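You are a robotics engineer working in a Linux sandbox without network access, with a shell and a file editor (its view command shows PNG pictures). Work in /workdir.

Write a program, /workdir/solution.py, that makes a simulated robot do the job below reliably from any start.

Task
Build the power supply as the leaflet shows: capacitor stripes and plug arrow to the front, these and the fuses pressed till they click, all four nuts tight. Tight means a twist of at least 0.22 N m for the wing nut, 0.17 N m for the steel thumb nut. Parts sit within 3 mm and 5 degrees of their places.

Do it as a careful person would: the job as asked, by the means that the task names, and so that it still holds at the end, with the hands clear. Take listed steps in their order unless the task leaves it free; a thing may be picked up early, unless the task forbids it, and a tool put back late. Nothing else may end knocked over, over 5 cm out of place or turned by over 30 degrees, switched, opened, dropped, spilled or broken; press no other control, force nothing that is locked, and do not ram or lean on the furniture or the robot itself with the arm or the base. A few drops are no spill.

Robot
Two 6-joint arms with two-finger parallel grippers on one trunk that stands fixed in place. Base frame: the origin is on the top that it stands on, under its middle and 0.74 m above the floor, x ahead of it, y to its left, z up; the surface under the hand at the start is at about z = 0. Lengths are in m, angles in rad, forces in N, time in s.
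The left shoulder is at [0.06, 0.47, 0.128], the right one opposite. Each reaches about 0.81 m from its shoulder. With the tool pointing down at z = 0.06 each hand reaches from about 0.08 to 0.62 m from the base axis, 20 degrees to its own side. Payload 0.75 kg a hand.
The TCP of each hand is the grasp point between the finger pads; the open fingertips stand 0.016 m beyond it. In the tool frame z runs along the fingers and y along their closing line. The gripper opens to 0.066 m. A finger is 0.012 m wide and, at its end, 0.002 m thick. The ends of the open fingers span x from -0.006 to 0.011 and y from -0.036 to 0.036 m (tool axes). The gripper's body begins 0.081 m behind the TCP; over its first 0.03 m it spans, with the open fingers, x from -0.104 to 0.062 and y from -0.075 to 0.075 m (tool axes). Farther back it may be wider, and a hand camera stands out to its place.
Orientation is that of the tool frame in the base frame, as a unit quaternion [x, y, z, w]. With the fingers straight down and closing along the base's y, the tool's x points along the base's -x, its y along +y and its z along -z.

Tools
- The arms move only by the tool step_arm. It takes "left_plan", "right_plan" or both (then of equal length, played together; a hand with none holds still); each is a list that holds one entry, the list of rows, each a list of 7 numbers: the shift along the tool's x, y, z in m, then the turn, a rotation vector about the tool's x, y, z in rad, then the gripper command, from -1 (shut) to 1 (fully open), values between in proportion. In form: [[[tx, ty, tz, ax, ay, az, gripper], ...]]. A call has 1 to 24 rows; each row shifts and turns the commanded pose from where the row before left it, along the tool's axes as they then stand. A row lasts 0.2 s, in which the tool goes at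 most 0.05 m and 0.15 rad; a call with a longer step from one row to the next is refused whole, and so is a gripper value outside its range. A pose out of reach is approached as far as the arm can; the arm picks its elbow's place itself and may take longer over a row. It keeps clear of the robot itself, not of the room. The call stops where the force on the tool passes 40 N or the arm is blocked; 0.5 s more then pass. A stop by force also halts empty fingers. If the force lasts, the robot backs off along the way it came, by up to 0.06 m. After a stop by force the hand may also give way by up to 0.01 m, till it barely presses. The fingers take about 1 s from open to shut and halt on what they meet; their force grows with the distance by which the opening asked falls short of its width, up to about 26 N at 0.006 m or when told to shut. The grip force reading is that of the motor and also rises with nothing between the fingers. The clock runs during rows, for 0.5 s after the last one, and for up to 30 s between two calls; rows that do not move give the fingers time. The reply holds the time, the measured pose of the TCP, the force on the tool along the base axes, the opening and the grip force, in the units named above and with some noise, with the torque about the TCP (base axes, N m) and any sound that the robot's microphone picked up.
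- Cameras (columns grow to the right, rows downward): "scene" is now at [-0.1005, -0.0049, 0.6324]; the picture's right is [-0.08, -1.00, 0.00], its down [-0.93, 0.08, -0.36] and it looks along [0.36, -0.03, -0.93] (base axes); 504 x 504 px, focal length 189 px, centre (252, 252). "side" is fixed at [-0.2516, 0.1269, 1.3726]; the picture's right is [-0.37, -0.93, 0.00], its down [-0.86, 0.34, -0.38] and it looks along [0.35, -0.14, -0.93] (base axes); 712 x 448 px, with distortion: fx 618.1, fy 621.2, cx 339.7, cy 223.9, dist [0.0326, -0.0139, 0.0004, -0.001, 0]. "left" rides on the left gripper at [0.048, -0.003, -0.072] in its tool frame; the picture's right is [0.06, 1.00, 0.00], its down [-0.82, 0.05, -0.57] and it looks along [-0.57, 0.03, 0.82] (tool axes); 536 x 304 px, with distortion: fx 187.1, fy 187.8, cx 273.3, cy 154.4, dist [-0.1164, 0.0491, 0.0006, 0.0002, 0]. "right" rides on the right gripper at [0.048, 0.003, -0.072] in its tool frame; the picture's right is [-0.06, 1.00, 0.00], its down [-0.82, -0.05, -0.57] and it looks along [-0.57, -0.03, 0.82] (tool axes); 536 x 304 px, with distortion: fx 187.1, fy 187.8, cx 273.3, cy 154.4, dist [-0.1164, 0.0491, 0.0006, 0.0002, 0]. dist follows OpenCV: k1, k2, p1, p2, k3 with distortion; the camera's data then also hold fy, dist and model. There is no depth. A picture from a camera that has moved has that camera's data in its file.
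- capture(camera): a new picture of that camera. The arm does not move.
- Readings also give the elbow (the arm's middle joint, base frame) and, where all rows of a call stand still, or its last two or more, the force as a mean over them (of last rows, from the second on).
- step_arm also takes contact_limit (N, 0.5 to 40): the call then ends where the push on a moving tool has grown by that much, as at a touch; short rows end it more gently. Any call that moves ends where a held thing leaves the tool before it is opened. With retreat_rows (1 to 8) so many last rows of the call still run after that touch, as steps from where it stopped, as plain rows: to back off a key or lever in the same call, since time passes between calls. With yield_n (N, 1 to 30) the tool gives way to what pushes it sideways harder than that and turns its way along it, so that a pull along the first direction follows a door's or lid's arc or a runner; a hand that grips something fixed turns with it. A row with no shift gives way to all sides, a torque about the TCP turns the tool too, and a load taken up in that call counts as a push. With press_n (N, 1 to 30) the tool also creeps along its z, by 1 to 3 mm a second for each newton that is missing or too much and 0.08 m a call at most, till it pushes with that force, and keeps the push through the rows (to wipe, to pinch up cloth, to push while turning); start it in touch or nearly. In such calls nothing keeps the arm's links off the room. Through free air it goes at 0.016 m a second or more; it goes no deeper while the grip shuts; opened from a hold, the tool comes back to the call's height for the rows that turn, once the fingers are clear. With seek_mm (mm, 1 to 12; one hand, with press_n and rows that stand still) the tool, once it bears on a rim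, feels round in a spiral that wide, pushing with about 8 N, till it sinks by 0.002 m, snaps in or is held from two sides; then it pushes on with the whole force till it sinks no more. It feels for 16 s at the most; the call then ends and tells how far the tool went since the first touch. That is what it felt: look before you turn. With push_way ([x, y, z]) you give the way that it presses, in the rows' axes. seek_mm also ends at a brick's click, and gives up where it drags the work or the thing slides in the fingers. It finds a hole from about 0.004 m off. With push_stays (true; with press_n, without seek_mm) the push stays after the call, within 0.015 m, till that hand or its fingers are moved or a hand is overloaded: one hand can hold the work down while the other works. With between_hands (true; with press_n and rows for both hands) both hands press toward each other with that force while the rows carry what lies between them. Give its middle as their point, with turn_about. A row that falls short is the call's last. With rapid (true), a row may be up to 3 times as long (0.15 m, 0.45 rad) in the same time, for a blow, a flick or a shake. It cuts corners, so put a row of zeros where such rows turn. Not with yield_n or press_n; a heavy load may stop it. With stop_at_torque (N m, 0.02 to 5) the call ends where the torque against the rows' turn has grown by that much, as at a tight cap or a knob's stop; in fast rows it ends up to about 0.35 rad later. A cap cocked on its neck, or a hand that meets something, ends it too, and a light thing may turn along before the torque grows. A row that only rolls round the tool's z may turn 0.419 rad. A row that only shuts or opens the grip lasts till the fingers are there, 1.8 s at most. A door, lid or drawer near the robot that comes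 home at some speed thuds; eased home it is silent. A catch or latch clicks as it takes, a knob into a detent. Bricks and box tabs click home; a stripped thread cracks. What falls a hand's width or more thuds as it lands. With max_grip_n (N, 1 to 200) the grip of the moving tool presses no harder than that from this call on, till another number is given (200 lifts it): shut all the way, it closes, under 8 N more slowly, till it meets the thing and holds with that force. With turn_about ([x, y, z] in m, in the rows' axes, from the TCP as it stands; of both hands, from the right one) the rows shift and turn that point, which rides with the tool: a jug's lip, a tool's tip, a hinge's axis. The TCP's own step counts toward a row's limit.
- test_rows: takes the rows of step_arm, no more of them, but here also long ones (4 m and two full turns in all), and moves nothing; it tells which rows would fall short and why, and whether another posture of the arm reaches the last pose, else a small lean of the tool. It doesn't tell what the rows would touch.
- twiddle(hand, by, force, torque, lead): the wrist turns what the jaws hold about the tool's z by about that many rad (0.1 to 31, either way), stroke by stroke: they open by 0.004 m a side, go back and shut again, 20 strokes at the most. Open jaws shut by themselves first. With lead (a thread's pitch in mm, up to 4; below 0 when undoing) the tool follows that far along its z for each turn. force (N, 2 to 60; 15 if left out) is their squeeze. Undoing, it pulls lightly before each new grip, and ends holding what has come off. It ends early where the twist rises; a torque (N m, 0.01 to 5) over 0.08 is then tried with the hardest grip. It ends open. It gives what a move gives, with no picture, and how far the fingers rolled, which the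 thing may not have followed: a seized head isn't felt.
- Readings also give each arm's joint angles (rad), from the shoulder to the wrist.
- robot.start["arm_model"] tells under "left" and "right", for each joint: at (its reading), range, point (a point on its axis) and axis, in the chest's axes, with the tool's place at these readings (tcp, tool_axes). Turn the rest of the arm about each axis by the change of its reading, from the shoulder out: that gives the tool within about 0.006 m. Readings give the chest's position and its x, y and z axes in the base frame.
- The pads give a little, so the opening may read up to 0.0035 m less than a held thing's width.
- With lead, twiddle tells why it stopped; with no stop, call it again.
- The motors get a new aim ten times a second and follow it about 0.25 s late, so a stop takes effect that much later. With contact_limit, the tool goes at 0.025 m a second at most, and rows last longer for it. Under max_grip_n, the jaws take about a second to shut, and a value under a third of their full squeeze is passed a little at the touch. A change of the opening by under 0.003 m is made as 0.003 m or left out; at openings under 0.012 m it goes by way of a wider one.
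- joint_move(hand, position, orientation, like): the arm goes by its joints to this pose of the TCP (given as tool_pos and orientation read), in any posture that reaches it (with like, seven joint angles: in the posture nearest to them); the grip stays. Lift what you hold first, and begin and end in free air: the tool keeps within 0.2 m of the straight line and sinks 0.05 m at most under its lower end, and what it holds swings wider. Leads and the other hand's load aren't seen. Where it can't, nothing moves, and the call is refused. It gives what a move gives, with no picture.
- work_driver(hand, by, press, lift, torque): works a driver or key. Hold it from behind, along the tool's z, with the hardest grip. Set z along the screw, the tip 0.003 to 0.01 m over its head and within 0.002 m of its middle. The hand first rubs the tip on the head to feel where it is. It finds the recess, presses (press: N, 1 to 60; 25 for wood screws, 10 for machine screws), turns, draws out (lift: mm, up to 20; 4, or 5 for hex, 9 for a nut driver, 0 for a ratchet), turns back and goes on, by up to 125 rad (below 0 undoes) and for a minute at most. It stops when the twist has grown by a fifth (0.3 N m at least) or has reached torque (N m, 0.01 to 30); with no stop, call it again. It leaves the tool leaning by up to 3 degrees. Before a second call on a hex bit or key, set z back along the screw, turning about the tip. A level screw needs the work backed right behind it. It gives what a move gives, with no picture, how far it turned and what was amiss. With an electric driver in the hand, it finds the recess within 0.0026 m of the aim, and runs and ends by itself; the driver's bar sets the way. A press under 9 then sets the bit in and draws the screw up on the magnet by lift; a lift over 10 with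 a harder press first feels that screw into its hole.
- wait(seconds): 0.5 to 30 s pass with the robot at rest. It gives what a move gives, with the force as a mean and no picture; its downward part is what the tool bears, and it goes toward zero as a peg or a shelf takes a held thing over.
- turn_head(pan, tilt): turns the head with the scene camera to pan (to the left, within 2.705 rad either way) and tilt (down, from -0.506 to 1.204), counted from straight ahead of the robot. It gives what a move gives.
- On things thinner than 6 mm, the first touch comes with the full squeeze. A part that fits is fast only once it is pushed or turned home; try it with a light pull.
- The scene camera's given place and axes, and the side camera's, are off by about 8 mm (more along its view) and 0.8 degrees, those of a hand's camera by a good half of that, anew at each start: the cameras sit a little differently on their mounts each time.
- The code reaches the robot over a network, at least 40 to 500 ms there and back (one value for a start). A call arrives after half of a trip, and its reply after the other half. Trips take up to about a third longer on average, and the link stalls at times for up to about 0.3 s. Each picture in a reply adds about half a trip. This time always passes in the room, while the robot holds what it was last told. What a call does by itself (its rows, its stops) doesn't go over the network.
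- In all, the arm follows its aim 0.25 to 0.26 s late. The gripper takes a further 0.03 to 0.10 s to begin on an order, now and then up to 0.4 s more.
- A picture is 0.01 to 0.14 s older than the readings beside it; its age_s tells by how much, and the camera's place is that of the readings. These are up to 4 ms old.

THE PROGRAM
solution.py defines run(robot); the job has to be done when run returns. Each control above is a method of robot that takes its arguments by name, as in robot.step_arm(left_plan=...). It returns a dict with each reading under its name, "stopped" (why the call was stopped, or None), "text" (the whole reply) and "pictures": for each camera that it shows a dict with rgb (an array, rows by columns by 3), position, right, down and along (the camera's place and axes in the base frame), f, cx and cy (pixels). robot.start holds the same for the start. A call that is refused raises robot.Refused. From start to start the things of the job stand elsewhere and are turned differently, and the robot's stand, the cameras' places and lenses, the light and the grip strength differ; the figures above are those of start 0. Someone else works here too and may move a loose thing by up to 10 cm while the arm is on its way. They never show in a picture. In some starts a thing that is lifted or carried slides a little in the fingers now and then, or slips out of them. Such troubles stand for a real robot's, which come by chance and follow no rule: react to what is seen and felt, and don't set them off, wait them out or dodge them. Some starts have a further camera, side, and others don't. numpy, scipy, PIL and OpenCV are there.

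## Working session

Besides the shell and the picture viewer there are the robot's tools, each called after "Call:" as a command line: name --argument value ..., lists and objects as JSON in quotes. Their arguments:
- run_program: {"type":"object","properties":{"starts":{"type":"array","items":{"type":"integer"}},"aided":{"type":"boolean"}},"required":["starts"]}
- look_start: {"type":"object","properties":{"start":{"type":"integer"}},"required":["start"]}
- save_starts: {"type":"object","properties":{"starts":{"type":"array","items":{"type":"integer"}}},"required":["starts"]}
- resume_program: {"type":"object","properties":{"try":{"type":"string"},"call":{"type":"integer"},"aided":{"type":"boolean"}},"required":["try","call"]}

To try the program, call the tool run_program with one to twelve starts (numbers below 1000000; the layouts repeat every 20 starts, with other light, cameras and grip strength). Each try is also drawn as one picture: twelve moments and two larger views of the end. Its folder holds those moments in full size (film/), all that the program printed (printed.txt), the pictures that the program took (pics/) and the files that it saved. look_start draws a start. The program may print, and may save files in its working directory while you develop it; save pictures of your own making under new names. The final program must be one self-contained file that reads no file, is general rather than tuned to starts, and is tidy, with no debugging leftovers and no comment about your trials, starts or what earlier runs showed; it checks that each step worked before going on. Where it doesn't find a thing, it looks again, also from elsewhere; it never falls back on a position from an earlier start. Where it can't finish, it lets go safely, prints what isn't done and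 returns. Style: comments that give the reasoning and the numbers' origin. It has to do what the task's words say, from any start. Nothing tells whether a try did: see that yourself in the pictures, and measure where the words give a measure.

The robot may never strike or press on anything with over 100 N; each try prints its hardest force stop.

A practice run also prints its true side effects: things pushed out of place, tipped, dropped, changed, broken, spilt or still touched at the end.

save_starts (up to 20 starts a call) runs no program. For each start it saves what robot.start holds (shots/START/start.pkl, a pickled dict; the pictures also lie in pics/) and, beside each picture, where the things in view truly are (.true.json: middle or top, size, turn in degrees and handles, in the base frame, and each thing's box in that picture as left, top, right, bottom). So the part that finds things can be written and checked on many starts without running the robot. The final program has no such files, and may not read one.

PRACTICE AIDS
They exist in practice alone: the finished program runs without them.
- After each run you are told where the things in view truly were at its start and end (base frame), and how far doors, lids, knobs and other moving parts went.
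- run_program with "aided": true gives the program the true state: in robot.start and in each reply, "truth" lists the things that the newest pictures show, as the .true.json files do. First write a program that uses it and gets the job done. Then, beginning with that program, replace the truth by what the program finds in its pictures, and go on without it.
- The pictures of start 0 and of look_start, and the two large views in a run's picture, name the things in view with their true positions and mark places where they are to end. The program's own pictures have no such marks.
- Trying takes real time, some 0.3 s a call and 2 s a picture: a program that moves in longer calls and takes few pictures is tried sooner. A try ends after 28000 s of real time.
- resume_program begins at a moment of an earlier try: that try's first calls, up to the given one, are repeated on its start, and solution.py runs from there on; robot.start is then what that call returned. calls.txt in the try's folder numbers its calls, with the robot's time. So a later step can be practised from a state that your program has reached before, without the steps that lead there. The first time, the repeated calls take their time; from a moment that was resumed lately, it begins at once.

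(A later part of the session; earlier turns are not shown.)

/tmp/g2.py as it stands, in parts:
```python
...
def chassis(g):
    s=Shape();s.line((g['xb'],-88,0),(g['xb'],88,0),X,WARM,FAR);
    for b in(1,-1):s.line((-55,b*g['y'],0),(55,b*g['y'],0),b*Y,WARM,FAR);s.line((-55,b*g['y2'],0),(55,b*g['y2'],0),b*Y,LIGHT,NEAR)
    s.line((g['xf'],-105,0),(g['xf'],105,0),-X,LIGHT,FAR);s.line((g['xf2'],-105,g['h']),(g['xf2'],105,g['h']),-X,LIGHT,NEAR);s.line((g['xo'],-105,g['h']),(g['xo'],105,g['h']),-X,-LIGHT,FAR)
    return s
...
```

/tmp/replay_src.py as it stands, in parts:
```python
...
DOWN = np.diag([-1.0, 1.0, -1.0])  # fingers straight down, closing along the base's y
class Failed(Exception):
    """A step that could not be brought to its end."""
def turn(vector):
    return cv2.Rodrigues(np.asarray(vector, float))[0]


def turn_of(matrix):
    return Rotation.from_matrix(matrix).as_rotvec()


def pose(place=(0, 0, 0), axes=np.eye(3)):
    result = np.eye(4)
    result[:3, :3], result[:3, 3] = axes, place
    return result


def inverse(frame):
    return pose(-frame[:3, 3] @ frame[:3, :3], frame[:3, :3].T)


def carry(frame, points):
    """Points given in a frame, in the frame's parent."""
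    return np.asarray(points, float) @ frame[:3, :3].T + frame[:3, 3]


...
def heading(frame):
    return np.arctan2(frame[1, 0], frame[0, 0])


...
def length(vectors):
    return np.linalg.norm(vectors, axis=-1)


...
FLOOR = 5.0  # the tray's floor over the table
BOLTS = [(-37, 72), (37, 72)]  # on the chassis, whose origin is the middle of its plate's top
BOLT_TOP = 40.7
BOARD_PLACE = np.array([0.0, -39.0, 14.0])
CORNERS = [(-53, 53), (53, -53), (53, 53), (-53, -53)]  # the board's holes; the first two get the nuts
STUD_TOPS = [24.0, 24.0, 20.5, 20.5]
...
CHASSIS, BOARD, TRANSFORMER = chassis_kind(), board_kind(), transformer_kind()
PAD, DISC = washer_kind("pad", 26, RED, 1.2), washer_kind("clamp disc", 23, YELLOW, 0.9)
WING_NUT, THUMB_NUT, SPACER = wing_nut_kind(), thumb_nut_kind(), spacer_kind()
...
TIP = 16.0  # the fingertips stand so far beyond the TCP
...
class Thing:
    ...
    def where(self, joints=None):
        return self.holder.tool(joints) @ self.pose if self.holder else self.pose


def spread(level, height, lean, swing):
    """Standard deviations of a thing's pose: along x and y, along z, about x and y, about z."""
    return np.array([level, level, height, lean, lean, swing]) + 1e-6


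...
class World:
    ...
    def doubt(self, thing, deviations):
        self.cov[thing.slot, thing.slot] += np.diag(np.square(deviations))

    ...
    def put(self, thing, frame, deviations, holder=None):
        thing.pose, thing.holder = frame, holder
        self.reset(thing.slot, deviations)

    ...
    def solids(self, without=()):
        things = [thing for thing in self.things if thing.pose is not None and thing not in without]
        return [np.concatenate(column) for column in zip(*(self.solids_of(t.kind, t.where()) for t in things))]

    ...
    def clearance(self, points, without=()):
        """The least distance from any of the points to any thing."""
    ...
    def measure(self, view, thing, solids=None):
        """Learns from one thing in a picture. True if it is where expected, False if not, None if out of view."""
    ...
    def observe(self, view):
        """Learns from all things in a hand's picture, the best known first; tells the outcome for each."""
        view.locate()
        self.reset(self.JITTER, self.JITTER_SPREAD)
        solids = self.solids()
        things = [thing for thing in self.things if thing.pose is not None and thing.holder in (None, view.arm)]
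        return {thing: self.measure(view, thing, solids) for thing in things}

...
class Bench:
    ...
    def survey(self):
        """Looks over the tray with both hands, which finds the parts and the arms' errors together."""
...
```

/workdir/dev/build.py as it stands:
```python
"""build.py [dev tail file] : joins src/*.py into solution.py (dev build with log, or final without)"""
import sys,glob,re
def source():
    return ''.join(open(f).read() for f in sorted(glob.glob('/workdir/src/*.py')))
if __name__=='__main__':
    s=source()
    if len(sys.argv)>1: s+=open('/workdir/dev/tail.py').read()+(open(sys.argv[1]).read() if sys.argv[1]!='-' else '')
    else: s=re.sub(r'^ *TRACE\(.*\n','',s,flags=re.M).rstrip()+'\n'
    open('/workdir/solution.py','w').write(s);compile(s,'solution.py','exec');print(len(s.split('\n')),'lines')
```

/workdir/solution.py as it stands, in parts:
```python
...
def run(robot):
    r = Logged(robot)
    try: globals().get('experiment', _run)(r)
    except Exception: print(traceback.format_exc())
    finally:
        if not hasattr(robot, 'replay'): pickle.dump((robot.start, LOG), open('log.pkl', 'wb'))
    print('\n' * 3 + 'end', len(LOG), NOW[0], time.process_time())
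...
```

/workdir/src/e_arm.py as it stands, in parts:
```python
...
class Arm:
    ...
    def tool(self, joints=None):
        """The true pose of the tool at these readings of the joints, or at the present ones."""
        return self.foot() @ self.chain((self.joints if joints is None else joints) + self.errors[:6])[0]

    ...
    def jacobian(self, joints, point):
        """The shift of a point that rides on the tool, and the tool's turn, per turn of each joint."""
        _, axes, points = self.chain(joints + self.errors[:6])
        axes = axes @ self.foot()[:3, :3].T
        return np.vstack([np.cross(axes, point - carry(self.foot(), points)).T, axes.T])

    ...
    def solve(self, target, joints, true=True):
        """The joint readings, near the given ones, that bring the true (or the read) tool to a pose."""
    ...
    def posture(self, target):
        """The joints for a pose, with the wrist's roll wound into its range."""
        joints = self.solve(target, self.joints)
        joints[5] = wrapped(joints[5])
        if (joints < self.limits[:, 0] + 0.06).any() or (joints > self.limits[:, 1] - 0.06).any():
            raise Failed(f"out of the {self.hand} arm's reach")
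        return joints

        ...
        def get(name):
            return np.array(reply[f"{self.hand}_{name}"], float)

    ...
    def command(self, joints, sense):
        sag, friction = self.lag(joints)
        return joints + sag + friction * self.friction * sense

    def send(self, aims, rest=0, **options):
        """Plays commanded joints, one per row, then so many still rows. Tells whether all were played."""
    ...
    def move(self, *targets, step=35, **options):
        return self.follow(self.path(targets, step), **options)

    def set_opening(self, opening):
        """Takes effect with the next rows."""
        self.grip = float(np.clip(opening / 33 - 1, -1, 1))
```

```bash
cd /workdir && sed -i "s/if not hasattr(robot, 'replay'):/if type(robot).__name__ != 'Fake':/" dev/tail.py && cat >> src/e_arm.py <<'E'

    def settle(self, point, spot, tolerance):
        """Brings a point of the tool over a spot by the wrist alone, whose hops are the shortest."""
        extra = np.zeros(2)
        for _ in range(8):
            here, before = carry(self.tool(), point), self.joints[3:5]
            miss = (spot - here)[:2]
            TRACE('settle', self, miss)
            if length(miss) < tolerance:
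                break
            change = np.linalg.solve(self.jacobian(self.joints, here)[:2, 3:5], miss)
            way = np.sign(change) * (abs(change) > 0.5 * min(abs(change).max(), 0.003))
            self.sense[3:5] = np.where(way, way, self.sense[3:5])
            aim = self.aim.copy()
            wanted = self.command(self.joints, 0.7 * self.sense)[3:5] + change + way * extra
            aim[3:5] = np.where(way, wanted, aim[3:5])
            self.send([aim])
            extra = np.where(abs(self.joints[3:5] - before) < 0.0008, extra + 0.0012 * abs(way), 0)
        return length(miss)
E
cat > src/h_hands.py <<'E'


# ---------------------------------------------------------------------------------------------
# Taking and carrying.
# ---------------------------------------------------------------------------------------------
PINCH = np.array([2.4, 0.0, TIP])  # the middle between the fingertips, in the tool's frame
JUST_TAKEN = spread(0.6, 0.4, 0.01, 0.04)
SLID = spread(3.0, 3.0, 0.08, 0.08)
JUST_PLACED = spread(0.6, 0.5, 0.01, 0.04)


def hand_points(opening):
    """Points on the fingers, which widen and thicken toward their roots, and under the gripper's body."""
    points = [(x, y, -81) for x in (-100, -50, 0, 60) for y in (-75, 0, 75)]
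    for rise in (0, 4, 8, 14, 20, 28, 36, 44, 52, 70):
        for x in np.linspace(-2.5 - 0.38 * rise, 7 + 0.25 * rise, 4):
            for y in np.linspace(0, 2.5 + 0.47 * rise, 3) + opening / 2:
                points += [(x, y, TIP - rise), (x, -y, TIP - rise)]
    return np.array(points)


def raised(frame, height):
    return pose(height * Z) @ frame


def spun(frame, angle):
    return frame @ pose(axes=turn(Z * angle))


def spins(period):
    """The turns about z that leave a thing of this period as it was."""
    return np.arange(0, 2 * np.pi - 0.01, period or np.pi / 12)


class Hands(Bench):
    """Takes things and brings them over their places."""

    def look(self, arm):
        for thing in self.world.things:
            if thing.holder:
                self.world.doubt(thing, spread(0.1, 0.05, 0.002, 0.002))
        self.view = arm.look()
        outcome = self.world.observe(self.view)
        TRACE('look', self, self.view, outcome)
        return outcome

    def merit(self, arm, tool, opening, without):
        """How good a pose is for a hand: first room for the fingers, then a wrist near its usual roll."""
        try:
            roll = arm.posture(tool)[5]
            arm.posture(raised(tool, 50))
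        except Failed:
            return -np.inf
        room = self.world.clearance(carry(tool, hand_points(opening)), without)
        return min(room, 8) - abs(heading(tool @ pose(axes=DOWN))) - 20 * max(abs(roll) - 2.6, 0)

    def travel(self, arm, target):
        """Up, across and down, with hand and load over all that stands between."""
        start = arm.tool()
        held = [thing for thing in self.world.things if thing.holder is arm]
        points = np.vstack([hand_points(66), *(carry(t.pose, t.kind.edges[:, :3] * (1, 1, 0)) for t in held)])
        line = np.linspace(start[:3, 3], target[:3, 3], 2 + int(length(target[:2, 3] - start[:2, 3]) / 10))
        # The tallest loose part is 40 mm high, and may have been moved since it was seen.
        height = FLOOR + 40 + 12 + points[:, 2].max()
        while height < 150 and min(self.world.clearance(points @ end[:3, :3].T + (x, y, height), held)
                                   for x, y, _ in line for end in (start, target)) < 12:
            height += 8
        corners = [raised(end, height - end[2, 3]) for end in (start, target) if end[2, 3] < height - 1]
        if start[2, 3] < height - 1:
            arm.move(corners.pop(0), step=15)
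        if not arm.move(*corners, *corners, target, step=25):
            raise Failed("the hand was stopped on its way")

    def pick(self, arm, thing, goal):
        kind, world = thing.kind, self.world
        opening = min(kind.width + 14, 66)
        grasp = pose(Z * kind.tips - DOWN @ PINCH, DOWN)

        def merit(spin):
            there = max(self.merit(arm, spun(goal, spin + more) @ grasp, kind.width + 6, [thing]) for more in spins(kind.period)) if kind.period else 0
            return there + self.merit(arm, spun(thing.pose, spin) @ grasp, opening, [thing])

        spin = max(spins(kind.period and np.pi), key=merit)

        def target(height=0):
            return raised(pose(thing.pose[:3, 3], turn(Z * (heading(thing.pose) + spin))) @ grasp, height)

        top = (kind.solids[:, 2] + kind.solids[:, 5]).max()
        arm.set_opening(opening)
        self.travel(arm, target(top - kind.tips + 22))
        for height in (top - kind.tips + 6, 0):
            if not self.look(arm)[thing]:
                raise Failed(f"the {kind.name} is not where it was")
            arm.move(target(height), step=5)
            TRACE('say', 'down', kind.name, (inverse(target(height)) @ arm.tool())[:3, 3])
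        if not self.look(arm)[thing]:
            raise Failed(f"the {kind.name} is not where it was")
        arm.settle(PINCH, carry(target(), PINCH), 0.8)
        arm.set_opening(0)
        arm.send([], rest=2)
        held = inverse(arm.tool()) @ thing.pose
        TRACE('say', 'shut', arm.opening, held[:3, 3], arm.force, arm.reply[arm.hand + '_gripper_force'])
        if abs(arm.opening - kind.width + 1.5) > 3:
            raise Failed(f"the fingers missed the {kind.name}")
        held[1, 3] = 0
        world.put(thing, held, JUST_TAKEN, arm)
        arm.move(raised(arm.tool(), 25), step=4)
        seen = self.look(arm)[thing]
        TRACE('say', 'lifted', seen, arm.opening, thing.pose[:3, 3], turn_of(held[:3, :3].T @ thing.pose[:3, :3]) * 57.3)

    def check_hold(self, arm, thing):
        before = thing.pose
        seen = self.look(arm)[thing]
        if not seen:
            self.world.doubt(thing, SLID)
            seen = self.world.measure(self.view, thing), 'slid'
        TRACE('say', 'hold', seen, arm.opening, thing.pose[:3, 3], turn_of(before[:3, :3].T @ thing.pose[:3, :3]) * 57.3)
        if abs(arm.opening - thing.kind.width + 1.5) > 3:
            raise Failed(f"the {thing.kind.name} slipped out")

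    def bring(self, arm, thing, base, place, entry):
        """Brings the held thing to just over the height at which it meets what takes it."""
        kind = thing.kind
        spin = max(spins(kind.period), key=lambda spin: self.merit(
            arm, spun(base.pose @ place, spin) @ inverse(thing.pose), kind.width + 6, [thing, base]))

        def target(height=0):
            return raised(spun(base.pose @ place, spin), height) @ inverse(thing.pose)

        self.travel(arm, target(entry + 22))
        for height, step in ((entry + 10, 4), (entry + 2, 2)):
            self.check_hold(arm, thing)
            arm.move(target(height), step=step)
            TRACE('say', 'over', kind.name, thing.where()[:3, 3] - (base.pose @ place)[:3, 3] - Z * height, arm.force)
        self.check_hold(arm, thing)
        arm.settle(thing.pose[:3, 3], (base.pose @ place)[:3, 3], 0.35)
        return target

    def release(self, arm, thing, frame):
        arm.set_opening(thing.kind.width + 7)
        arm.send([], rest=2)
        self.world.put(thing, frame, JUST_PLACED)
        arm.move(raised(arm.tool(), 30), step=6)
        seen = self.look(arm)[thing]
        TRACE('say', 'released', seen, (inverse(frame) @ thing.pose)[:3, 3])
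E
cat > /tmp/x2.py <<'E'
def experiment(robot):
    b=Hands(robot)
    HOOKS['settle']=lambda a,m:TRACE('say','  settle',m)
    b.survey()
    left,right=b.arms
    def of(k):return [t for t in b.world.things if t.kind is k]
    def thread(arm,t,place,top,gap):
        try:
            b.pick(arm,t,b.chassis.pose@place)
        except Failed as e:
            TRACE('say','FAILED',e);return
        entry=top-place[2,3]
        target=b.bring(arm,t,b.chassis,place,entry)
        for h,step in ((entry-1,1),(entry-4,1),(gap,3)):
            arm.move(target(h),step=step,free=False)
            d=t.where()[:3,3]-(b.chassis.pose@place)[:3,3]-Z*h
            TRACE('say','lower',h,d,arm.force)
            if d[2]>2.5:TRACE('say','BLOCKED');raise Failed
        b.release(arm,t,b.chassis.pose@place)
    for kind,z,gap in ((PAD,0,3),(TRANSFORMER,3,0),(DISC,30,2)):
        for t,xy in zip(of(kind),BOLTS):thread(left,t,pose((*xy,z)),BOLT_TOP,gap)
    b.travel(left,b.parking[left])
    for t,xy,top in zip(of(SPACER),CORNERS,STUD_TOPS):thread(right,t,pose((xy[0],xy[1]-39,0)),top,0)
    thread(right,of(BOARD)[0],pose(BOARD_PLACE),24,0)
E
cat > dev/tail.py <<'E'

# ======== development only ========
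import pickle, traceback, time
np.set_printoptions(precision=2, suppress=True, linewidth=170)
LOG = []
HOOKS = {}
SAID = []
def TRACE(what, *a):
    if what in HOOKS: HOOKS[what](*a)
    elif what == 'say': SAID.append(' '.join(map(str, [f'[{len(LOG)} {NOW[0]:.0f}s]', *[round(float(x), 2) if isinstance(x, (float, np.floating)) else x for x in a]])))
NOW = [0]
class Logged:
    def __init__(s, robot): s.r = robot; s.start = robot.start; s.Refused = robot.Refused
    def __getstate__(s): return {}
    def __getattr__(s, name):
        if name.startswith('__') or name == 'r': raise AttributeError(name)
        def call(**k):
            o = getattr(s.r, name)(**k)
            e = dict(o); e['pictures'] = {c: {a: b for a, b in p.items() if a != 'rgb'} for c, p in o.get('pictures', {}).items()}
            LOG.append((name, k, e)); NOW[0] = o.get('time_s', NOW[0])
            odd = [l for l in o['text'].split('\n') if not l.startswith(('time_s', 'left_', 'right_', 'chest', 'head', 'stops so far'))]
            if odd and name != 'capture': TRACE('say', '   >>', ' | '.join(odd)[:400])
            return o
        return call
_run = run
def run(robot):
    r = Logged(robot)
    try: globals().get('experiment', _run)(r)
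    except Exception: SAID.append(traceback.format_exc()); print(SAID[-1][-300:])
    finally:
        if type(robot).__name__ != 'Fake':
            pickle.dump((robot.start, LOG), open('log.pkl', 'wb')); open('said.txt', 'w').write('\n'.join(SAID) + '\n')
    print('end', len(LOG), NOW[0], round(time.process_time()))
E
python3 dev/build.py /tmp/x2.py
```

```text
1206 lines
```

Call:
run_program --starts '[0,1,2,3]' --aided true

```text
start 0: the program ran to its end; ended at 313 s after 237 calls; force stops 0; side effects: psu spacer is still touched; picture: runs/008_start0/film.png
truly, at the start (base frame, m): red rubber pad middle [0.327, 0.235, 0.016], turned -90.0 degrees; ring transformer middle [0.203, 0.24, 0.019], turned -90.0 degrees; clamp disc middle [0.32, 0.323, 0.016], turned -90.0 degrees; red rubber pad middle [0.327, 0.153, 0.016], turned -90.0 degrees; ring transformer middle [0.203, 0.153, 0.019], turned -90.0 degrees; clamp disc middle [0.21, 0.323, 0.016], turned -90.0 degrees; white spacer middle [0.28, -0.175, 0.012], turned -90.0 degrees; white spacer middle [0.235, -0.175, 0.012], turned -90.0 degrees; white spacer middle [0.28, -0.223, 0.012], turned -90.0 degrees; white spacer middle [0.235, -0.223, 0.012], turned -90.0 degrees; regulator board middle [0.307, -0.33, 0.031], turned -90.0 degrees; wing nut middle [0.268, 0.277, 0.014], turned -78.0 degrees; wing nut middle [0.268, 0.195, 0.014], turned -103.0 degrees; steel thumb nut middle [0.185, -0.173, 0.012], turned -90.0 degrees; steel thumb nut middle [0.185, -0.227, 0.012], turned -90.0 degrees; blue capacitor middle [0.337, -0.173, 0.025], turned -55.0 degrees
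truly, at the end (base frame, m): red rubber pad middle [0.229, 0.058, 0.016], turned -90.0 degrees; ring transformer middle [0.229, 0.058, 0.031], turned -91.0 degrees; clamp disc middle [0.303, 0.057, 0.047], turned -90.0 degrees; red rubber pad middle [0.304, 0.056, 0.016], turned -91.0 degrees; ring transformer middle [0.304, 0.057, 0.031], turned -90.0 degrees; clamp disc middle [0.229, 0.056, 0.047], turned -91.0 degrees; white spacer middle [0.28, -0.175, 0.012], turned -90.0 degrees; white spacer middle [0.235, -0.175, 0.012], turned -90.0 degrees; white spacer middle [0.214, 0.0, 0.044], turned -90.0 degrees; white spacer middle [0.235, -0.223, 0.012], turned -90.0 degrees; regulator board middle [0.307, -0.33, 0.031], turned -90.0 degrees; wing nut middle [0.268, 0.277, 0.014], turned -78.0 degrees; wing nut middle [0.268, 0.195, 0.014], turned -103.0 degrees; steel thumb nut middle [0.185, -0.173, 0.012], turned -90.0 degrees; steel thumb nut middle [0.185, -0.227, 0.012], turned -90.0 degrees; blue capacitor middle [0.337, -0.173, 0.025], turned -55.0 degrees
t,pose((xy[0],xy[1]-39,0)),top,0)
                                                      ~~~~~~^^^^^^^^^^^^^^^^^^^^^^^^^^^^^^^^^^^^^^^^
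  File "solution.py", line 1199, in thread
    if d[2]>2.5:TRACE('say','BLOCKED');raise Failed
                                       ^^^^^^^^^^^^
<run_path>.Failed

end 237 313.0 47

start 1: the program ran to its end; ended at 216 s after 119 calls; force stops 0; side effects: psu core is still touched; picture: runs/008_start1/film.png
truly, at the start (base frame, m): red rubber pad middle [0.327, 0.235, 0.016], turned -90.0 degrees; ring transformer middle [0.203, 0.24, 0.019], turned -90.0 degrees; clamp disc middle [0.32, 0.323, 0.016], turned -90.0 degrees; red rubber pad middle [0.327, 0.153, 0.016], turned -90.0 degrees; ring transformer middle [0.203, 0.153, 0.019], turned -90.0 degrees; clamp disc middle [0.21, 0.323, 0.016], turned -90.0 degrees; white spacer middle [0.28, -0.175, 0.012], turned -90.0 degrees; white spacer middle [0.235, -0.175, 0.012], turned -90.0 degrees; white spacer middle [0.28, -0.223, 0.012], turned -90.0 degrees; white spacer middle [0.235, -0.223, 0.012], turned -90.0 degrees; regulator board middle [0.307, -0.33, 0.031], turned -90.0 degrees; wing nut middle [0.268, 0.277, 0.014], turned -78.0 degrees; wing nut middle [0.268, 0.195, 0.014], turned -103.0 degrees; steel thumb nut middle [0.185, -0.173, 0.012], turned -90.0 degrees; steel thumb nut middle [0.185, -0.227, 0.012], turned -90.0 degrees; blue capacitor middle [0.337, -0.173, 0.025], turned -55.0 degrees
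truly, at the end (base frame, m): red rubber pad middle [0.229, 0.057, 0.016], turned -89.0 degrees; ring transformer middle [0.229, 0.055, 0.067], turned -90.0 degrees; clamp disc middle [0.32, 0.323, 0.016], turned -90.0 degrees; red rubber pad middle [0.304, 0.057, 0.016], turned -89.0 degrees; ring transformer middle [0.227, 0.171, 0.019], turned -89.0 degrees; clamp disc middle [0.21, 0.323, 0.016], turned -90.0 degrees; white spacer middle [0.28, -0.175, 0.012], turned -90.0 degrees; white spacer middle [0.235, -0.175, 0.012], turned -90.0 degrees; white spacer middle [0.28, -0.223, 0.012], turned -90.0 degrees; white spacer middle [0.235, -0.223, 0.012], turned -90.0 degrees; regulator board middle [0.307, -0.33, 0.031], turned -90.0 degrees; wing nut middle [0.268, 0.277, 0.014], turned -78.0 degrees; wing nut middle [0.268, 0.195, 0.014], turned -103.0 degrees; steel thumb nut middle [0.185, -0.173, 0.012], turned -90.0 degrees; steel thumb nut middle [0.185, -0.227, 0.012], turned -90.0 degrees; blue capacitor middle [0.337, -0.173, 0.025], turned -55.0 degrees
f(kind),BOLTS):thread(left,t,pose((*xy,z)),BOLT_TOP,gap)
                                    ~~~~~~^^^^^^^^^^^^^^^^^^^^^^^^^^^^^^^^^^^
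  File "solution.py", line 1199, in thread
    if d[2]>2.5:TRACE('say','BLOCKED');raise Failed
                                       ^^^^^^^^^^^^
<run_path>.Failed

end 119 215.8 38

start 2: the program ran to its end; ended at 250 s after 185 calls; force stops 0; side effects: psu dish is still touched; psu core is still touched; picture: runs/008_start2/film.png
truly, at the start (base frame, m): red rubber pad middle [0.327, 0.235, 0.016], turned -90.0 degrees; ring transformer middle [0.203, 0.24, 0.019], turned -90.0 degrees; clamp disc middle [0.32, 0.323, 0.016], turned -90.0 degrees; red rubber pad middle [0.327, 0.153, 0.016], turned -90.0 degrees; ring transformer middle [0.203, 0.153, 0.019], turned -90.0 degrees; clamp disc middle [0.21, 0.323, 0.016], turned -90.0 degrees; white spacer middle [0.28, -0.175, 0.012], turned -90.0 degrees; white spacer middle [0.235, -0.175, 0.012], turned -90.0 degrees; white spacer middle [0.28, -0.223, 0.012], turned -90.0 degrees; white spacer middle [0.235, -0.223, 0.012], turned -90.0 degrees; regulator board middle [0.307, -0.33, 0.031], turned -90.0 degrees; wing nut middle [0.268, 0.277, 0.014], turned -78.0 degrees; wing nut middle [0.268, 0.195, 0.014], turned -103.0 degrees; steel thumb nut middle [0.185, -0.173, 0.012], turned -90.0 degrees; steel thumb nut middle [0.185, -0.227, 0.012], turned -90.0 degrees; blue capacitor middle [0.337, -0.173, 0.025], turned -55.0 degrees
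truly, at the end (base frame, m): red rubber pad middle [0.23, 0.056, 0.015], turned -90.0 degrees; ring transformer middle [0.304, 0.056, 0.031], turned -90.0 degrees; clamp disc middle [0.23, 0.056, 0.051], turned -90.0 degrees; red rubber pad middle [0.303, 0.056, 0.016], turned -90.0 degrees; ring transformer middle [0.229, 0.056, 0.031], turned -90.0 degrees; clamp disc middle [0.21, 0.323, 0.016], turned -90.0 degrees; white spacer middle [0.28, -0.175, 0.012], turned -90.0 degrees; white spacer middle [0.235, -0.175, 0.012], turned -90.0 degrees; white spacer middle [0.28, -0.223, 0.012], turned -90.0 degrees; white spacer middle [0.235, -0.223, 0.012], turned -90.0 degrees; regulator board middle [0.307, -0.33, 0.031], turned -90.0 degrees; wing nut middle [0.268, 0.277, 0.014], turned -78.0 degrees; wing nut middle [0.268, 0.195, 0.014], turned -103.0 degrees; steel thumb nut middle [0.185, -0.173, 0.012], turned -90.0 degrees; steel thumb nut middle [0.185, -0.227, 0.012], turned -90.0 degrees; blue capacitor middle [0.337, -0.173, 0.025], turned -55.0 degrees
f(kind),BOLTS):thread(left,t,pose((*xy,z)),BOLT_TOP,gap)
                                    ~~~~~~^^^^^^^^^^^^^^^^^^^^^^^^^^^^^^^^^^^
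  File "solution.py", line 1199, in thread
    if d[2]>2.5:TRACE('say','BLOCKED');raise Failed
                                       ^^^^^^^^^^^^
<run_path>.Failed

end 185 249.6 43

start 3: the program ran to its end; ended at 377 s after 235 calls; force stops 0; side effects: psu spacer is still touched; picture: runs/008_start3/film.png
truly, at the start (base frame, m): red rubber pad middle [0.327, 0.235, 0.016], turned -90.0 degrees; ring transformer middle [0.203, 0.24, 0.019], turned -90.0 degrees; clamp disc middle [0.32, 0.323, 0.016], turned -90.0 degrees; red rubber pad middle [0.327, 0.153, 0.016], turned -90.0 degrees; ring transformer middle [0.203, 0.153, 0.019], turned -90.0 degrees; clamp disc middle [0.21, 0.323, 0.016], turned -90.0 degrees; white spacer middle [0.28, -0.175, 0.012], turned -90.0 degrees; white spacer middle [0.235, -0.175, 0.012], turned -90.0 degrees; white spacer middle [0.28, -0.223, 0.012], turned -90.0 degrees; white spacer middle [0.235, -0.223, 0.012], turned -90.0 degrees; regulator board middle [0.307, -0.33, 0.031], turned -90.0 degrees; wing nut middle [0.268, 0.277, 0.014], turned -78.0 degrees; wing nut middle [0.268, 0.195, 0.014], turned -103.0 degrees; steel thumb nut middle [0.185, -0.173, 0.012], turned -90.0 degrees; steel thumb nut middle [0.185, -0.227, 0.012], turned -90.0 degrees; blue capacitor middle [0.337, -0.173, 0.025], turned -55.0 degrees
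truly, at the end (base frame, m): red rubber pad middle [0.229, 0.057, 0.016], turned -90.0 degrees; ring transformer middle [0.303, 0.057, 0.031], turned -91.0 degrees; clamp disc middle [0.303, 0.056, 0.047], turned -87.0 degrees; red rubber pad middle [0.304, 0.057, 0.016], turned -90.0 degrees; ring transformer middle [0.229, 0.056, 0.031], turned -90.0 degrees; clamp disc middle [0.229, 0.056, 0.047], turned -89.0 degrees; white spacer middle [0.28, -0.175, 0.012], turned -90.0 degrees; white spacer middle [0.235, -0.175, 0.012], turned -90.0 degrees; white spacer middle [0.213, -0.001, 0.036], turned -105.0 degrees; white spacer middle [0.235, -0.223, 0.012], turned -90.0 degrees; regulator board middle [0.307, -0.33, 0.031], turned -90.0 degrees; wing nut middle [0.268, 0.277, 0.014], turned -78.0 degrees; wing nut middle [0.268, 0.195, 0.014], turned -103.0 degrees; steel thumb nut middle [0.185, -0.173, 0.012], turned -90.0 degrees; steel thumb nut middle [0.185, -0.227, 0.012], turned -90.0 degrees; blue capacitor middle [0.337, -0.173, 0.025], turned -55.0 degrees
t,pose((xy[0],xy[1]-39,0)),top,0)
                                                      ~~~~~~^^^^^^^^^^^^^^^^^^^^^^^^^^^^^^^^^^^^^^^^
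  File "solution.py", line 1199, in thread
    if d[2]>2.5:TRACE('say','BLOCKED');raise Failed
                                       ^^^^^^^^^^^^
<run_path>.Failed

end 235 377.0 45
```

```bash
cd /workdir; cat runs/008_start0/said.txt | cut -c1-150; for s in 1 2 3; do echo == $s; tail -16 runs/008_start$s/said.txt | grep '^\['; grep -h FAIL runs/008_start$s/said.txt; done
```

```text
[1 4s]    >> left joints allow a turn about the tool's z of: [3.665, -2.269]
[2 6s]    >> right joints allow a turn about the tool's z of: [1.92, -4.014]
[4 8s]    >> right joints allow a turn about the tool's z of: [1.047, -4.887]
[6 12s]    >> right joints allow a turn about the tool's z of: [2.793, -3.142]
[8 16s]    >> right joints allow a turn about the tool's z of: [3.84, -2.269]
[10 20s]    >> right joints allow a turn about the tool's z of: [2.443, -3.665]
[12 23s]    >> right joints allow a turn about the tool's z of: [1.396, -4.712]
[14 25s]    >> right joints allow a turn about the tool's z of: [2.269, -3.665]
[16 28s]    >> right joints allow a turn about the tool's z of: [3.491, -2.443]
[18 31s]    >> right joints allow a turn about the tool's z of: [2.967, -2.967]
[20 34s]    >> right joints allow a turn about the tool's z of: [2.094, -4.014]
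[22 37s]    >> left joints allow a turn about the tool's z of: [4.014, -1.92]
[24 40s]    >> left joints allow a turn about the tool's z of: [4.887, -1.047]
[26 44s]    >> left joints allow a turn about the tool's z of: [3.142, -2.793]
[28 48s]    >> left joints allow a turn about the tool's z of: [2.269, -3.665]
[30 51s]    >> left joints allow a turn about the tool's z of: [3.665, -2.269]
[32 54s]    >> left joints allow a turn about the tool's z of: [4.712, -1.222]
[34 57s]    >> left joints allow a turn about the tool's z of: [3.665, -2.269]
[36 60s]    >> left joints allow a turn about the tool's z of: [2.618, -3.491]
[38 63s]    >> left joints allow a turn about the tool's z of: [2.967, -2.967]
[40 66s]    >> left joints allow a turn about the tool's z of: [4.014, -1.92]
[42 99s]    >> left joints allow a turn about the tool's z of: [3.665, -2.269]
[44 100s]    >> left joints allow a turn about the tool's z of: [3.665, -2.269]
[44 100s] down pad [-0.01 -0.83 -0.11]
[46 102s]    >> left joints allow a turn about the tool's z of: [3.665, -2.269]
[46 102s] down pad [-0.06 -0.82 -0.4 ]
[47 102s]   settle [-0.12  0.92]
[48 102s]    >> left joints allow a turn about the tool's z of: [3.665, -2.269]
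[48 102s]   settle [0.38 0.71]
[49 103s]    >> left joints allow a turn about the tool's z of: [3.665, -2.269]
[49 103s]   settle [0.38 0.62]
[50 105s]    >> left joints allow a turn about the tool's z of: [3.665, -2.269]
[50 105s] shut 50.9 [ 1.44  0.16 13.31] [ 0.01 -0.38  2.  ] 25.9
[51 107s]    >> left joints allow a turn about the tool's z of: [3.665, -2.269]
[52 107s] lifted True 50.9 [ 1.43 -0.18 13.48] [-0.03 -0.53 -0.  ]
[53 108s]    >> left joints allow a turn about the tool's z of: [3.665, -2.269]
[54 111s]    >> left joints allow a turn about the tool's z of: [4.189, -1.745]
[55 111s] hold True 50.9 [ 1.38 -0.11 13.55] [-0.15 -0.29  0.  ]
[56 113s]    >> left joints allow a turn about the tool's z of: [4.189, -1.745]
[56 113s] over pad [ 1.2   0.09 -0.02] [-0.3 -0.6  1.7]
[57 113s] hold True 50.9 [ 1.37 -0.1  13.58] [-0.03 -0.16  0.  ]
[58 114s]    >> left joints allow a turn about the tool's z of: [4.189, -1.745]
[58 114s] over pad [ 1.06  1.08 -0.35] [-0.8 -0.9  2.3]
[59 114s] hold True 50.9 [ 1.37 -0.11 13.6 ] [-0.03 -0.1  -0.  ]
[59 114s]   settle [-1.07 -1.06]
[60 115s]    >> left joints allow a turn about the tool's z of: [4.189, -1.745]
[60 115s]   settle [-0.77 -0.98]
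[61 116s]    >> left joints allow a turn about the tool's z of: [4.189, -1.745]
[61 116s]   settle [-0.73 -1.16]
[62 117s]    >> left joints allow a turn about the tool's z of: [4.189, -1.745]
[62 117s]   settle [-0.73 -1.17]
[63 118s]    >> left joints allow a turn about the tool's z of: [4.189, -1.745]
[63 118s]   settle [0.69 0.62]
[64 119s]    >> left joints allow a turn about the tool's z of: [4.189, -1.745]
[64 119s]   settle [0.69 0.8 ]
[65 119s]    >> left joints allow a turn about the tool's z of: [4.189, -1.745]
[65 119s]   settle [-0.44 -1.27]
[66 120s]    >> left joints allow a turn about the tool's z of: [4.189, -1.745]
[66 120s]   settle [-0.55 -1.07]
[67 121s]    >> left joints allow a turn about the tool's z of: [4.189, -1.745]
[68 122s]    >> left joints allow a turn about the tool's z of: [4.189, -1.745]
[68 122s] lower 39.7 [ 0.95  0.2  -0.12] [-0.6  3.3  0.1]
[69 124s]    >> left joints allow a turn about the tool's z of: [4.189, -1.745]
[69 124s] lower 36.7 [ 0.69  0.6  -0.81] [ 0.3 -0.1  0.9]
[70 126s]    >> left joints allow a turn about the tool's z of: [4.189, -1.745]
[70 126s] lower 3 [0.32 0.52 0.56] [ 0.6 -0.2  1.7]
[71 128s]    >> left joints allow a turn about the tool's z of: [4.189, -1.745]
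[72 130s]    >> left joints allow a turn about the tool's z of: [4.189, -1.745]
[73 130s] released True [ 0.1   0.46 -0.35]
[74 131s]    >> left joints allow a turn about the tool's z of: [4.189, -1.745]
[75 134s]    >> left joints allow a turn about the tool's z of: [3.84, -2.094]
[77 135s]    >> left joints allow a turn about the tool's z of: [3.84, -2.094]
[77 135s] down pad [ 0.14  0.09 -0.86]
[79 137s]    >> left joints allow a turn about the tool's z of: [3.84, -2.094]
[79 137s] down pad [-0.4  -0.39 -0.08]
[80 137s]   settle [-0.42  0.41]
[81 139s]    >> left joints allow a turn about the tool's z of: [3.84, -2.094]
[81 139s] shut 50.9 [ 2.55  0.08 13.2 ] [ 0.14 -0.39  3.5 ] 25.7
[82 141s]    >> left joints allow a turn about the tool's z of: [3.84, -2.094]
[83 141s] lifted True 50.9 [ 2.46 -0.17 13.41] [-0.15 -0.31  0.  ]
[84 143s]    >> left joints allow a turn about the tool's z of: [3.84, -2.094]
[85 144s]    >> left joints allow a turn about the tool's z of: [4.014, -1.92]
[86 144s] hold True 50.9 [ 2.43 -0.12 13.51] [-0.24 -0.24 -0.  ]
[87 146s]    >> left joints allow a turn about the tool's z of: [4.014, -1.92]
[87 146s] over pad [ 1.21  0.29 -0.39] [ 0.7 -0.3  2.2]
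[88 146s] hold True 50.9 [ 2.38 -0.11 13.58] [-0.05 -0.22 -0.  ]
[89 147s]    >> left joints allow a turn about the tool's z of: [4.014, -1.92]
[89 147s] over pad [-0.38 -0.2  -0.94] [ 0.8 -0.5  1.5]
[90 147s] hold True 50.9 [ 2.38 -0.1  13.6 ] [-0.06 -0.    0.  ]
[90 147s]   settle [0.39 0.2 ]
[91 148s]    >> left joints allow a turn about the tool's z of: [4.014, -1.92]
[91 148s]   settle [0.38 0.36]
[92 149s]    >> left joints allow a turn about the tool's z of: [4.014, -1.92]
[92 149s]   settle [0.38 0.36]
[93 150s]    >> left joints allow a turn about the tool's z of: [4.014, -1.92]
[93 150s]   settle [-0.    0.16]
[94 151s]    >> left joints allow a turn about the tool's z of: [4.014, -1.92]
[94 151s] lower 39.7 [ 0.41 -0.27 -0.66] [-0.2 -0.2  1.7]
[95 152s]    >> left joints allow a turn about the tool's z of: [4.014, -1.92]
[95 152s] lower 36.7 [ 0.45 -0.68  0.11] [ 0.6 -0.8 -0.3]
[96 155s]    >> left joints allow a turn about the tool's z of: [4.014, -1.92]
[96 155s] lower 3 [ 0.55 -0.98  0.15] [ 0.8 -1.   1.8]
[97 156s]    >> left joints allow a turn about the tool's z of: [4.014, -1.92]
[98 158s]    >> left joints allow a turn about the tool's z of: [4.014, -1.92]
[99 158s] released True [ 0.2  -0.58 -0.27]
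[100 160s]    >> left joints allow a turn about the tool's z of: [4.014, -1.92]
[101 162s]    >> left joints allow a turn about the tool's z of: [4.014, -1.92]
[103 164s]    >> left joints allow a turn about the tool's z of: [4.014, -1.92]
[103 164s] down transformer [-1.16 -0.81 -0.67]
[105 166s]    >> left joints allow a turn about the tool's z of: [4.014, -1.92]
[105 166s] down transformer [-0.73  0.41  0.11]
[106 166s]   settle [-0.8  -0.37]
[107 167s]    >> left joints allow a turn about the tool's z of: [4.014, -1.92]
[107 167s]   settle [-0.23 -0.15]
[108 168s]    >> left joints allow a turn about the tool's z of: [4.014, -1.92]
[108 168s] shut 57.8 [ 2.32 -0.02 22.78] [-0.26  0.1   4.49] 25.2
[109 170s]    >> left joints allow a turn about the tool's z of: [4.014, -1.92]
[110 170s] lifted True 57.8 [ 2.13 -0.23 22.62] [-0.16  0.16  0.  ]
[111 172s]    >> left joints allow a turn about the tool's z of: [4.014, -1.92]
[112 175s]    >> left joints allow a turn about the tool's z of: [4.189, -1.745]
[113 175s] hold True 57.8 [ 2.13 -0.18 22.62] [ 0.1  -0.08 -0.  ]
[114 176s]    >> left joints allow a turn about the tool's z of: [4.189, -1.745]
[114 176s] over transformer [ 0.52 -1.06 -1.9 ] [ 0.  -1.5 -0.8]
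[115 176s] hold True 57.8 [ 2.09 -0.18 22.63] [ 0.03 -0.08  0.  ]
[116 178s]    >> left joints allow a turn about the tool's z of: [4.189, -1.745]
[116 178s] over transformer [ 0.25 -0.26  0.99] [ 0.  -0.5 -1.4]
[117 178s] hold True 57.8 [ 2.03 -0.18 22.64] [ 0.04 -0.12 -0.  ]
[117 178s]   settle [-0.3   0.27]
[118 179s]    >> left joints allow a turn about the tool's z of: [4.189, -1.745]
[118 179s]   settle [ 0.28 -0.52]
[119 180s]    >> left joints allow a turn about the tool's z of: [4.189, -1.745]
[119 180s]   settle [ 0.34 -0.55]
[120 181s]    >> left joints allow a turn about the tool's z of: [4.189, -1.745]
[120 181s]   settle [ 0.36 -0.56]
[121 181s]    >> left joints allow a turn about the tool's z of: [4.189, -1.745]
[121 181s]   settle [ 0.36 -0.56]
[122 182s]    >> left joints allow a turn about the tool's z of: [4.189, -1.745]
[122 182s]   settle [ 0.36 -0.56]
[123 183s]    >> left joints allow a turn about the tool's z of: [4.189, -1.745]
[123 183s]   settle [ 0.36 -0.56]
[124 184s]    >> left joints allow a turn about the tool's z of: [4.189, -1.745]
[124 184s]   settle [ 0.36 -0.56]
[125 185s]    >> left joints allow a turn about the tool's z of: [4.189, -1.745]
[126 186s]    >> left joints allow a turn about the tool's z of: [4.189, -1.745]
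[126 186s] lower 36.7 [-0.22  0.54  0.51] [ 1.2 -2.5 -3.1]
[127 187s]    >> left joints allow a turn about the tool's z of: [4.189, -1.745]
[127 187s] lower 33.7 [-0.38 -0.07  0.27] [ 0.3  0.8 -1.3]
[128 190s]    >> left joints allow a turn about the tool's z of: [4.189, -1.745]
[128 190s] lower 0 [-0.04  0.14  1.68] [ 0.1  0.1 -1.7]
[129 192s]    >> left joints allow a turn about the tool's z of: [4.189, -1.745]
[130 194s]    >> left joints allow a turn about the tool's z of: [4.189, -1.745]
[131 194s] released True [-0.11  0.65 -0.06]
[132 195s]    >> left joints allow a turn about the tool's z of: [4.189, -1.745]
[133 197s]    >> left joints allow a turn about the tool's z of: [4.189, -1.92]
[135 199s]    >> left joints allow a turn about the tool's z of: [4.189, -1.745]
[135 199s] down transformer [-0.24  0.12 -1.5 ]
[137 201s]    >> left joints allow a turn about the tool's z of: [4.189, -1.92]
[137 201s] down transformer [-0.32 -0.64 -1.54]
[138 201s]   settle [-0.34  0.71]
[139 202s]    >> left joints allow a turn about the tool's z of: [4.189, -1.92]
[139 202s] shut 57.8 [ 2.41 -0.09 22.88] [0.15 0.1  2.61] 25.7
[140 204s]    >> left joints allow a turn about the tool's z of: [4.189, -1.92]
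[141 204s] lifted True 57.8 [ 2.46 -0.14 23.02] [ 0.37 -0.05 -0.  ]
[142 206s]    >> left joints allow a turn about the tool's z of: [4.189, -1.92]
[143 208s]    >> left joints allow a turn about the tool's z of: [4.014, -1.92]
[144 208s] hold True 57.8 [ 2.4  -0.12 23.06] [ 0.05 -0.1   0.  ]
[145 210s]    >> left joints allow a turn about the tool's z of: [4.014, -1.92]
[145 210s] over transformer [-0.52 -1.04 -0.99] [ 1.4 -1.2 -1.4]
[146 210s] hold True 57.8 [ 2.35 -0.12 23.1 ] [ 0.02 -0.14 -0.  ]
[147 212s]    >> left joints allow a turn about the tool's z of: [4.014, -1.92]
[147 212s] over transformer [1.61 0.26 0.51] [ 0.5 -0.4 -1.4]
[148 212s] hold True 57.8 [ 2.36 -0.12 23.1 ] [-0.05  0.02 -0.  ]
[148 212s]   settle [-1.61 -0.25]
[149 213s]    >> left joints allow a turn about the tool's z of: [4.014, -1.92]
[149 213s]   settle [ 0.5  -2.15]
[150 213s]    >> left joints allow a turn about the tool's z of: [4.014, -1.92]
[150 213s]   settle [-0.34 -0.81]
[151 214s]    >> left joints allow a turn about the tool's z of: [4.014, -1.92]
[151 214s]   settle [-0.45 -0.61]
[152 215s]    >> left joints allow a turn about the tool's z of: [4.014, -1.92]
[152 215s]   settle [-0.56 -0.49]
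[153 216s]    >> left joints allow a turn about the tool's z of: [4.014, -1.92]
[153 216s]   settle [0.13 0.8 ]
[154 217s]    >> left joints allow a turn about the tool's z of: [4.014, -1.92]
[154 217s]   settle [-1.07 -0.21]
[155 217s]    >> left joints allow a turn about the tool's z of: [4.014, -1.92]
[155 217s]   settle [-0.93 -0.36]
[156 218s]    >> left joints allow a turn about the tool's z of: [4.014, -1.92]
[157 219s]    >> left joints allow a turn about the tool's z of: [4.014, -1.92]
[157 219s] lower 36.7 [ 0.65  0.57 -0.16] [-1.3  1.4 -3.8]
[158 220s]    >> left joints allow a turn about the tool's z of: [4.014, -1.92]
[158 220s] lower 33.7 [ 0.74  0.2  -0.22] [-0.3 -0.5 -1.6]
[159 224s]    >> left joints allow a turn about the tool's z of: [4.014, -1.92]
[159 224s] lower 0 [1.12 0.63 0.99] [ 0.6  0.4 -1.1]
[160 224s]    >> left joints allow a turn about the tool's z of: [4.014, -1.92]
[161 226s]    >> left joints allow a turn about the tool's z of: [4.014, -1.92]
[162 226s] released True [0.42 0.49 0.01]
[163 228s]    >> left joints allow a turn about the tool's z of: [4.014, -1.92]
[164 232s]    >> left joints allow a turn about the tool's z of: [3.84, -2.269]
[166 233s]    >> left joints allow a turn about the tool's z of: [3.84, -2.269]
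[166 233s] down clamp disc [-0.92 -0.43 -0.53]
[168 235s]    >> left joints allow a turn about the tool's z of: [3.84, -2.269]
[168 235s] down clamp disc [-0.38 -0.06  0.05]
[169 235s]   settle [-0.42  0.13]
[170 237s]    >> left joints allow a turn about the tool's z of: [3.84, -2.269]
[170 237s] shut 44.8 [ 2.64  0.   13.02] [0.4  0.05 5.29] 26.2
[171 239s]    >> left joints allow a turn about the tool's z of: [3.84, -2.269]
[172 239s] lifted True 44.8 [ 2.3  -0.15 13.24] [-0.55  0.11  0.  ]
[173 241s]    >> left joints allow a turn about the tool's z of: [3.84, -2.269]
[174 244s]    >> left joints allow a turn about the tool's z of: [4.189, -1.745]
[175 244s] hold (False, 'slid') 44.8 [ 2.3  -0.16 13.24] [-0.  0. -0.]
[176 246s]    >> left joints allow a turn about the tool's z of: [4.189, -1.745]
[176 246s] over clamp disc [ 0.58 -1.09  0.04] [ 0.2 -0.3  1.8]
[177 246s] hold True 44.8 [ 0.94 -0.51 13.96] [ 2.48 -0.17  0.  ]
[178 247s]    >> left joints allow a turn about the tool's z of: [4.189, -1.745]
[178 247s] over clamp disc [-0.07  0.19  0.48] [ 2.6 -5.1 -2. ]
[179 247s] hold True 44.8 [ 0.86 -0.5  14.36] [ 0.09 -0.03  0.  ]
[179 247s]   settle [-0.01 -0.19]
[180 249s]    >> left joints allow a turn about the tool's z of: [4.189, -1.745]
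[180 249s] lower 9.7 [ 0.3  -0.29 -1.16] [ 0.7 -2.5  0.1]
[181 250s]    >> left joints allow a turn about the tool's z of: [4.189, -1.745]
[181 250s] lower 6.7 [ 1.02  0.05 -0.63] [0.1 0.7 1.7]
[182 251s]    >> left joints allow a turn about the tool's z of: [4.189, -1.745]
[182 251s] lower 2 [ 0.87 -0.61  0.95] [ 0.3 -0.5  7.2]
[183 252s]    >> left joints allow a turn about the tool's z of: [4.189, -1.745]
[184 254s]    >> left joints allow a turn about the tool's z of: [4.189, -1.745]
[185 254s] released False [0. 0. 0.]
[186 259s]    >> left joints allow a turn about the tool's z of: [3.491, -2.443]
[188 260s]    >> left joints allow a turn about the tool's z of: [3.491, -2.443]
[188 260s] down clamp disc [ 0.37 -0.47  1.04]
[190 262s]    >> left joints allow a turn about the tool's z of: [3.491, -2.443]
[190 262s] down clamp disc [-0.08 -0.37 -0.24]
[191 262s]   settle [-0.03  0.39]
[192 263s]    >> left joints allow a turn about the tool's z of: [3.491, -2.443]
[192 263s] shut 44.8 [ 2.03 -0.39 12.8 ] [ 0.09 -0.11  1.91] 25.4
[193 265s]    >> left joints allow a turn about the tool's z of: [3.491, -2.443]
[194 265s] lifted True 44.8 [ 1.71 -0.1  12.94] [-0.16  0.25 -0.  ]
[195 267s]    >> left joints allow a turn about the tool's z of: [3.491, -2.443]
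[196 270s]    >> left joints allow a turn about the tool's z of: [4.014, -1.92]
[197 270s] hold True 44.8 [ 1.59 -0.1  13.03] [-0.13 -0.19 -0.  ]
[198 272s]    >> left joints allow a turn about the tool's z of: [4.014, -1.92]
[198 272s] over clamp disc [ 1.09 -0.23  0.74] [0.3 0.3 1.8]
[199 272s] hold True 44.8 [ 1.45 -0.04 13.12] [-0.15 -0.05  0.  ]
[200 274s]    >> left joints allow a turn about the tool's z of: [4.014, -1.92]
[200 274s] over clamp disc [ 0.33  0.05 -0.19] [-0.4 -0.7  0.8]
[201 274s] hold True 44.8 [ 1.37 -0.07 13.23] [0.03 0.16 0.  ]
[201 274s]   settle [-0.41 -0.02]
[202 275s]    >> left joints allow a turn about the tool's z of: [4.014, -1.92]
[202 275s]   settle [ 0.48 -1.71]
[203 275s]    >> left joints allow a turn about the tool's z of: [4.014, -1.92]
[203 275s]   settle [ 0.25 -1.28]
[204 276s]    >> left joints allow a turn about the tool's z of: [4.014, -1.92]
[204 276s]   settle [ 0.26 -1.19]
[205 277s]    >> left joints allow a turn about the tool's z of: [4.014, -1.92]
[205 277s]   settle [ 0.26 -1.19]
[206 278s]    >> left joints allow a turn about the tool's z of: [4.014, -1.92]
[206 278s]   settle [ 0.35 -1.19]
[207 279s]    >> left joints allow a turn about the tool's z of: [4.014, -1.92]
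[207 279s]   settle [ 0.35 -1.19]
[208 279s]    >> left joints allow a turn about the tool's z of: [4.014, -1.92]
[208 279s]   settle [0.48 1.15]
[209 280s]    >> left joints allow a turn about the tool's z of: [4.014, -1.92]
[210 281s]    >> left joints allow a turn about the tool's z of: [4.014, -1.92]
[210 281s] lower 9.7 [0.7  0.25 0.31] [ 3.7 -5.9 -0.6]
[211 283s]    >> left joints allow a turn about the tool's z of: [4.014, -1.92]
[211 283s] lower 6.7 [0.62 0.51 0.39] [ 1.5 -1.   1.2]
[212 284s]    >> left joints allow a turn about the tool's z of: [4.014, -1.92]
[212 284s] lower 2 [0.59 0.52 1.43] [0.2 1.1 3.1]
[213 285s]    >> left joints allow a turn about the tool's z of: [4.014, -1.92]
[214 287s]    >> left joints allow a turn about the tool's z of: [4.014, -1.92]
[215 287s] released False [0. 0. 0.]
[216 291s]    >> left joints allow a turn about the tool's z of: [3.665, -2.269]
[217 293s]    >> right joints allow a turn about the tool's z of: [2.094, -3.84]
[219 295s]    >> right joints allow a turn about the tool's z of: [2.094, -3.84]
[219 295s] down spacer [-0.52 -0.14 -0.72]
[221 296s]    >> right joints allow a turn about the tool's z of: [2.094, -3.84]
[221 296s] down spacer [-0.78  0.24 -0.77]
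[222 296s]   settle [-0.68 -0.2 ]
[223 298s]    >> right joints allow a turn about the tool's z of: [2.094, -3.84]
[223 298s] shut 12.0 [ 2.48 -0.26 18.58] [0.52 0.39 3.64] 26.4
[224 300s]    >> right joints allow a turn about the tool's z of: [2.094, -3.84]
[225 300s] lifted True 12.0 [ 2.77  0.02 18.69] [ 0.1  -0.08 -0.  ]
[226 301s]    >> right joints allow a turn about the tool's z of: [2.094, -3.84]
[227 304s]    >> right joints allow a turn about the tool's z of: [1.745, -4.189]
[228 304s] hold True 12.0 [ 2.77 -0.03 18.67] [ 0.2   0.01 -0.  ]
[229 306s]    >> right joints allow a turn about the tool's z of: [1.745, -4.189]
[229 306s] over spacer [0.33 0.57 1.15] [0.1 0.4 1.8]
[230 306s] hold True 12.0 [ 2.79 -0.04 18.65] [ 0.17 -0.01 -0.  ]
[231 308s]    >> right joints allow a turn about the tool's z of: [1.745, -4.189]
[231 308s] over spacer [1.13 1.56 1.64] [0.1 0.8 2.4]
[232 308s] hold True 12.0 [ 2.81 -0.04 18.61] [ 0.15 -0.04  0.  ]
[232 308s]   settle [-1.05 -1.53]
[233 308s]    >> right joints allow a turn about the tool's z of: [1.745, -4.189]
[233 308s]   settle [1.11 0.24]
[234 309s]    >> right joints allow a turn about the tool's z of: [1.745, -4.189]
[234 309s]   settle [ 0.26 -0.78]
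[235 310s]    >> right joints allow a turn about the tool's z of: [1.745, -4.189]
[235 310s]   settle [0.04 0.12]
[236 311s]    >> right joints allow a turn about the tool's z of: [1.745, -4.189]
[236 311s] lower 23.0 [0.98 0.49 0.83] [-1.5 -4.9 -0.1]
[237 313s]    >> right joints allow a turn about the tool's z of: [1.745, -4.189]
[237 313s] lower 20.0 [0.2  0.72 2.97] [-2.  -3.8  5.6]
[237 313s] BLOCKED
Traceback (most recent call last):
  File "solution.py", line 1176, in run
    try: globals().get('experiment', _run)(r)
         ~~~~~~~~~~~~~~~~~~~~~~~~~~~~~~~~~^^^
  File "solution.py", line 1204, in experiment
    for t,xy,top in zip(of(SPACER),CORNERS,STUD_TOPS):thread(right,t,pose((xy[0],xy[1]-39,0)),top,0)
                                                      ~~~~~~^^^^^^^^^^^^^^^^^^^^^^^^^^^^^^^^^^^^^^^^
  File "solution.py", line 1199, in thread
    if d[2]>2.5:TRACE('say','BLOCKED');raise Failed
                                       ^^^^^^^^^^^^
<run_path>.Failed

== 1
[118 214s] lower 36.7 [-0.06 -1.74  1.1 ] [ 2.6 -5.1 -3.2]
[119 216s]    >> left joints allow a turn about the tool's z of: [4.189, -1.92]
[119 216s] lower 33.7 [ 0.24 -1.79  2.83] [-1.2  1.8  1.4]
[119 216s] BLOCKED
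== 2
[184 249s] lower 6.7 [ 0.53 -0.2   0.44] [ 0.  -1.1  1.3]
[185 250s]    >> left joints allow a turn about the tool's z of: [4.189, -1.92]
[185 250s] lower 2 [ 0.85 -0.5   3.38] [-0.9  1.6 12. ]
[185 250s] BLOCKED
== 3
[234 375s] lower 20.0 [-1.33 -0.42  0.22] [-0.5  0.4 -0.5]
[235 377s]    >> right joints allow a turn about the tool's z of: [1.396, -4.712]
[235 377s] lower 0 [1.1  0.53 9.51] [-2.8 -4.7 17. ]
[235 377s] BLOCKED
```

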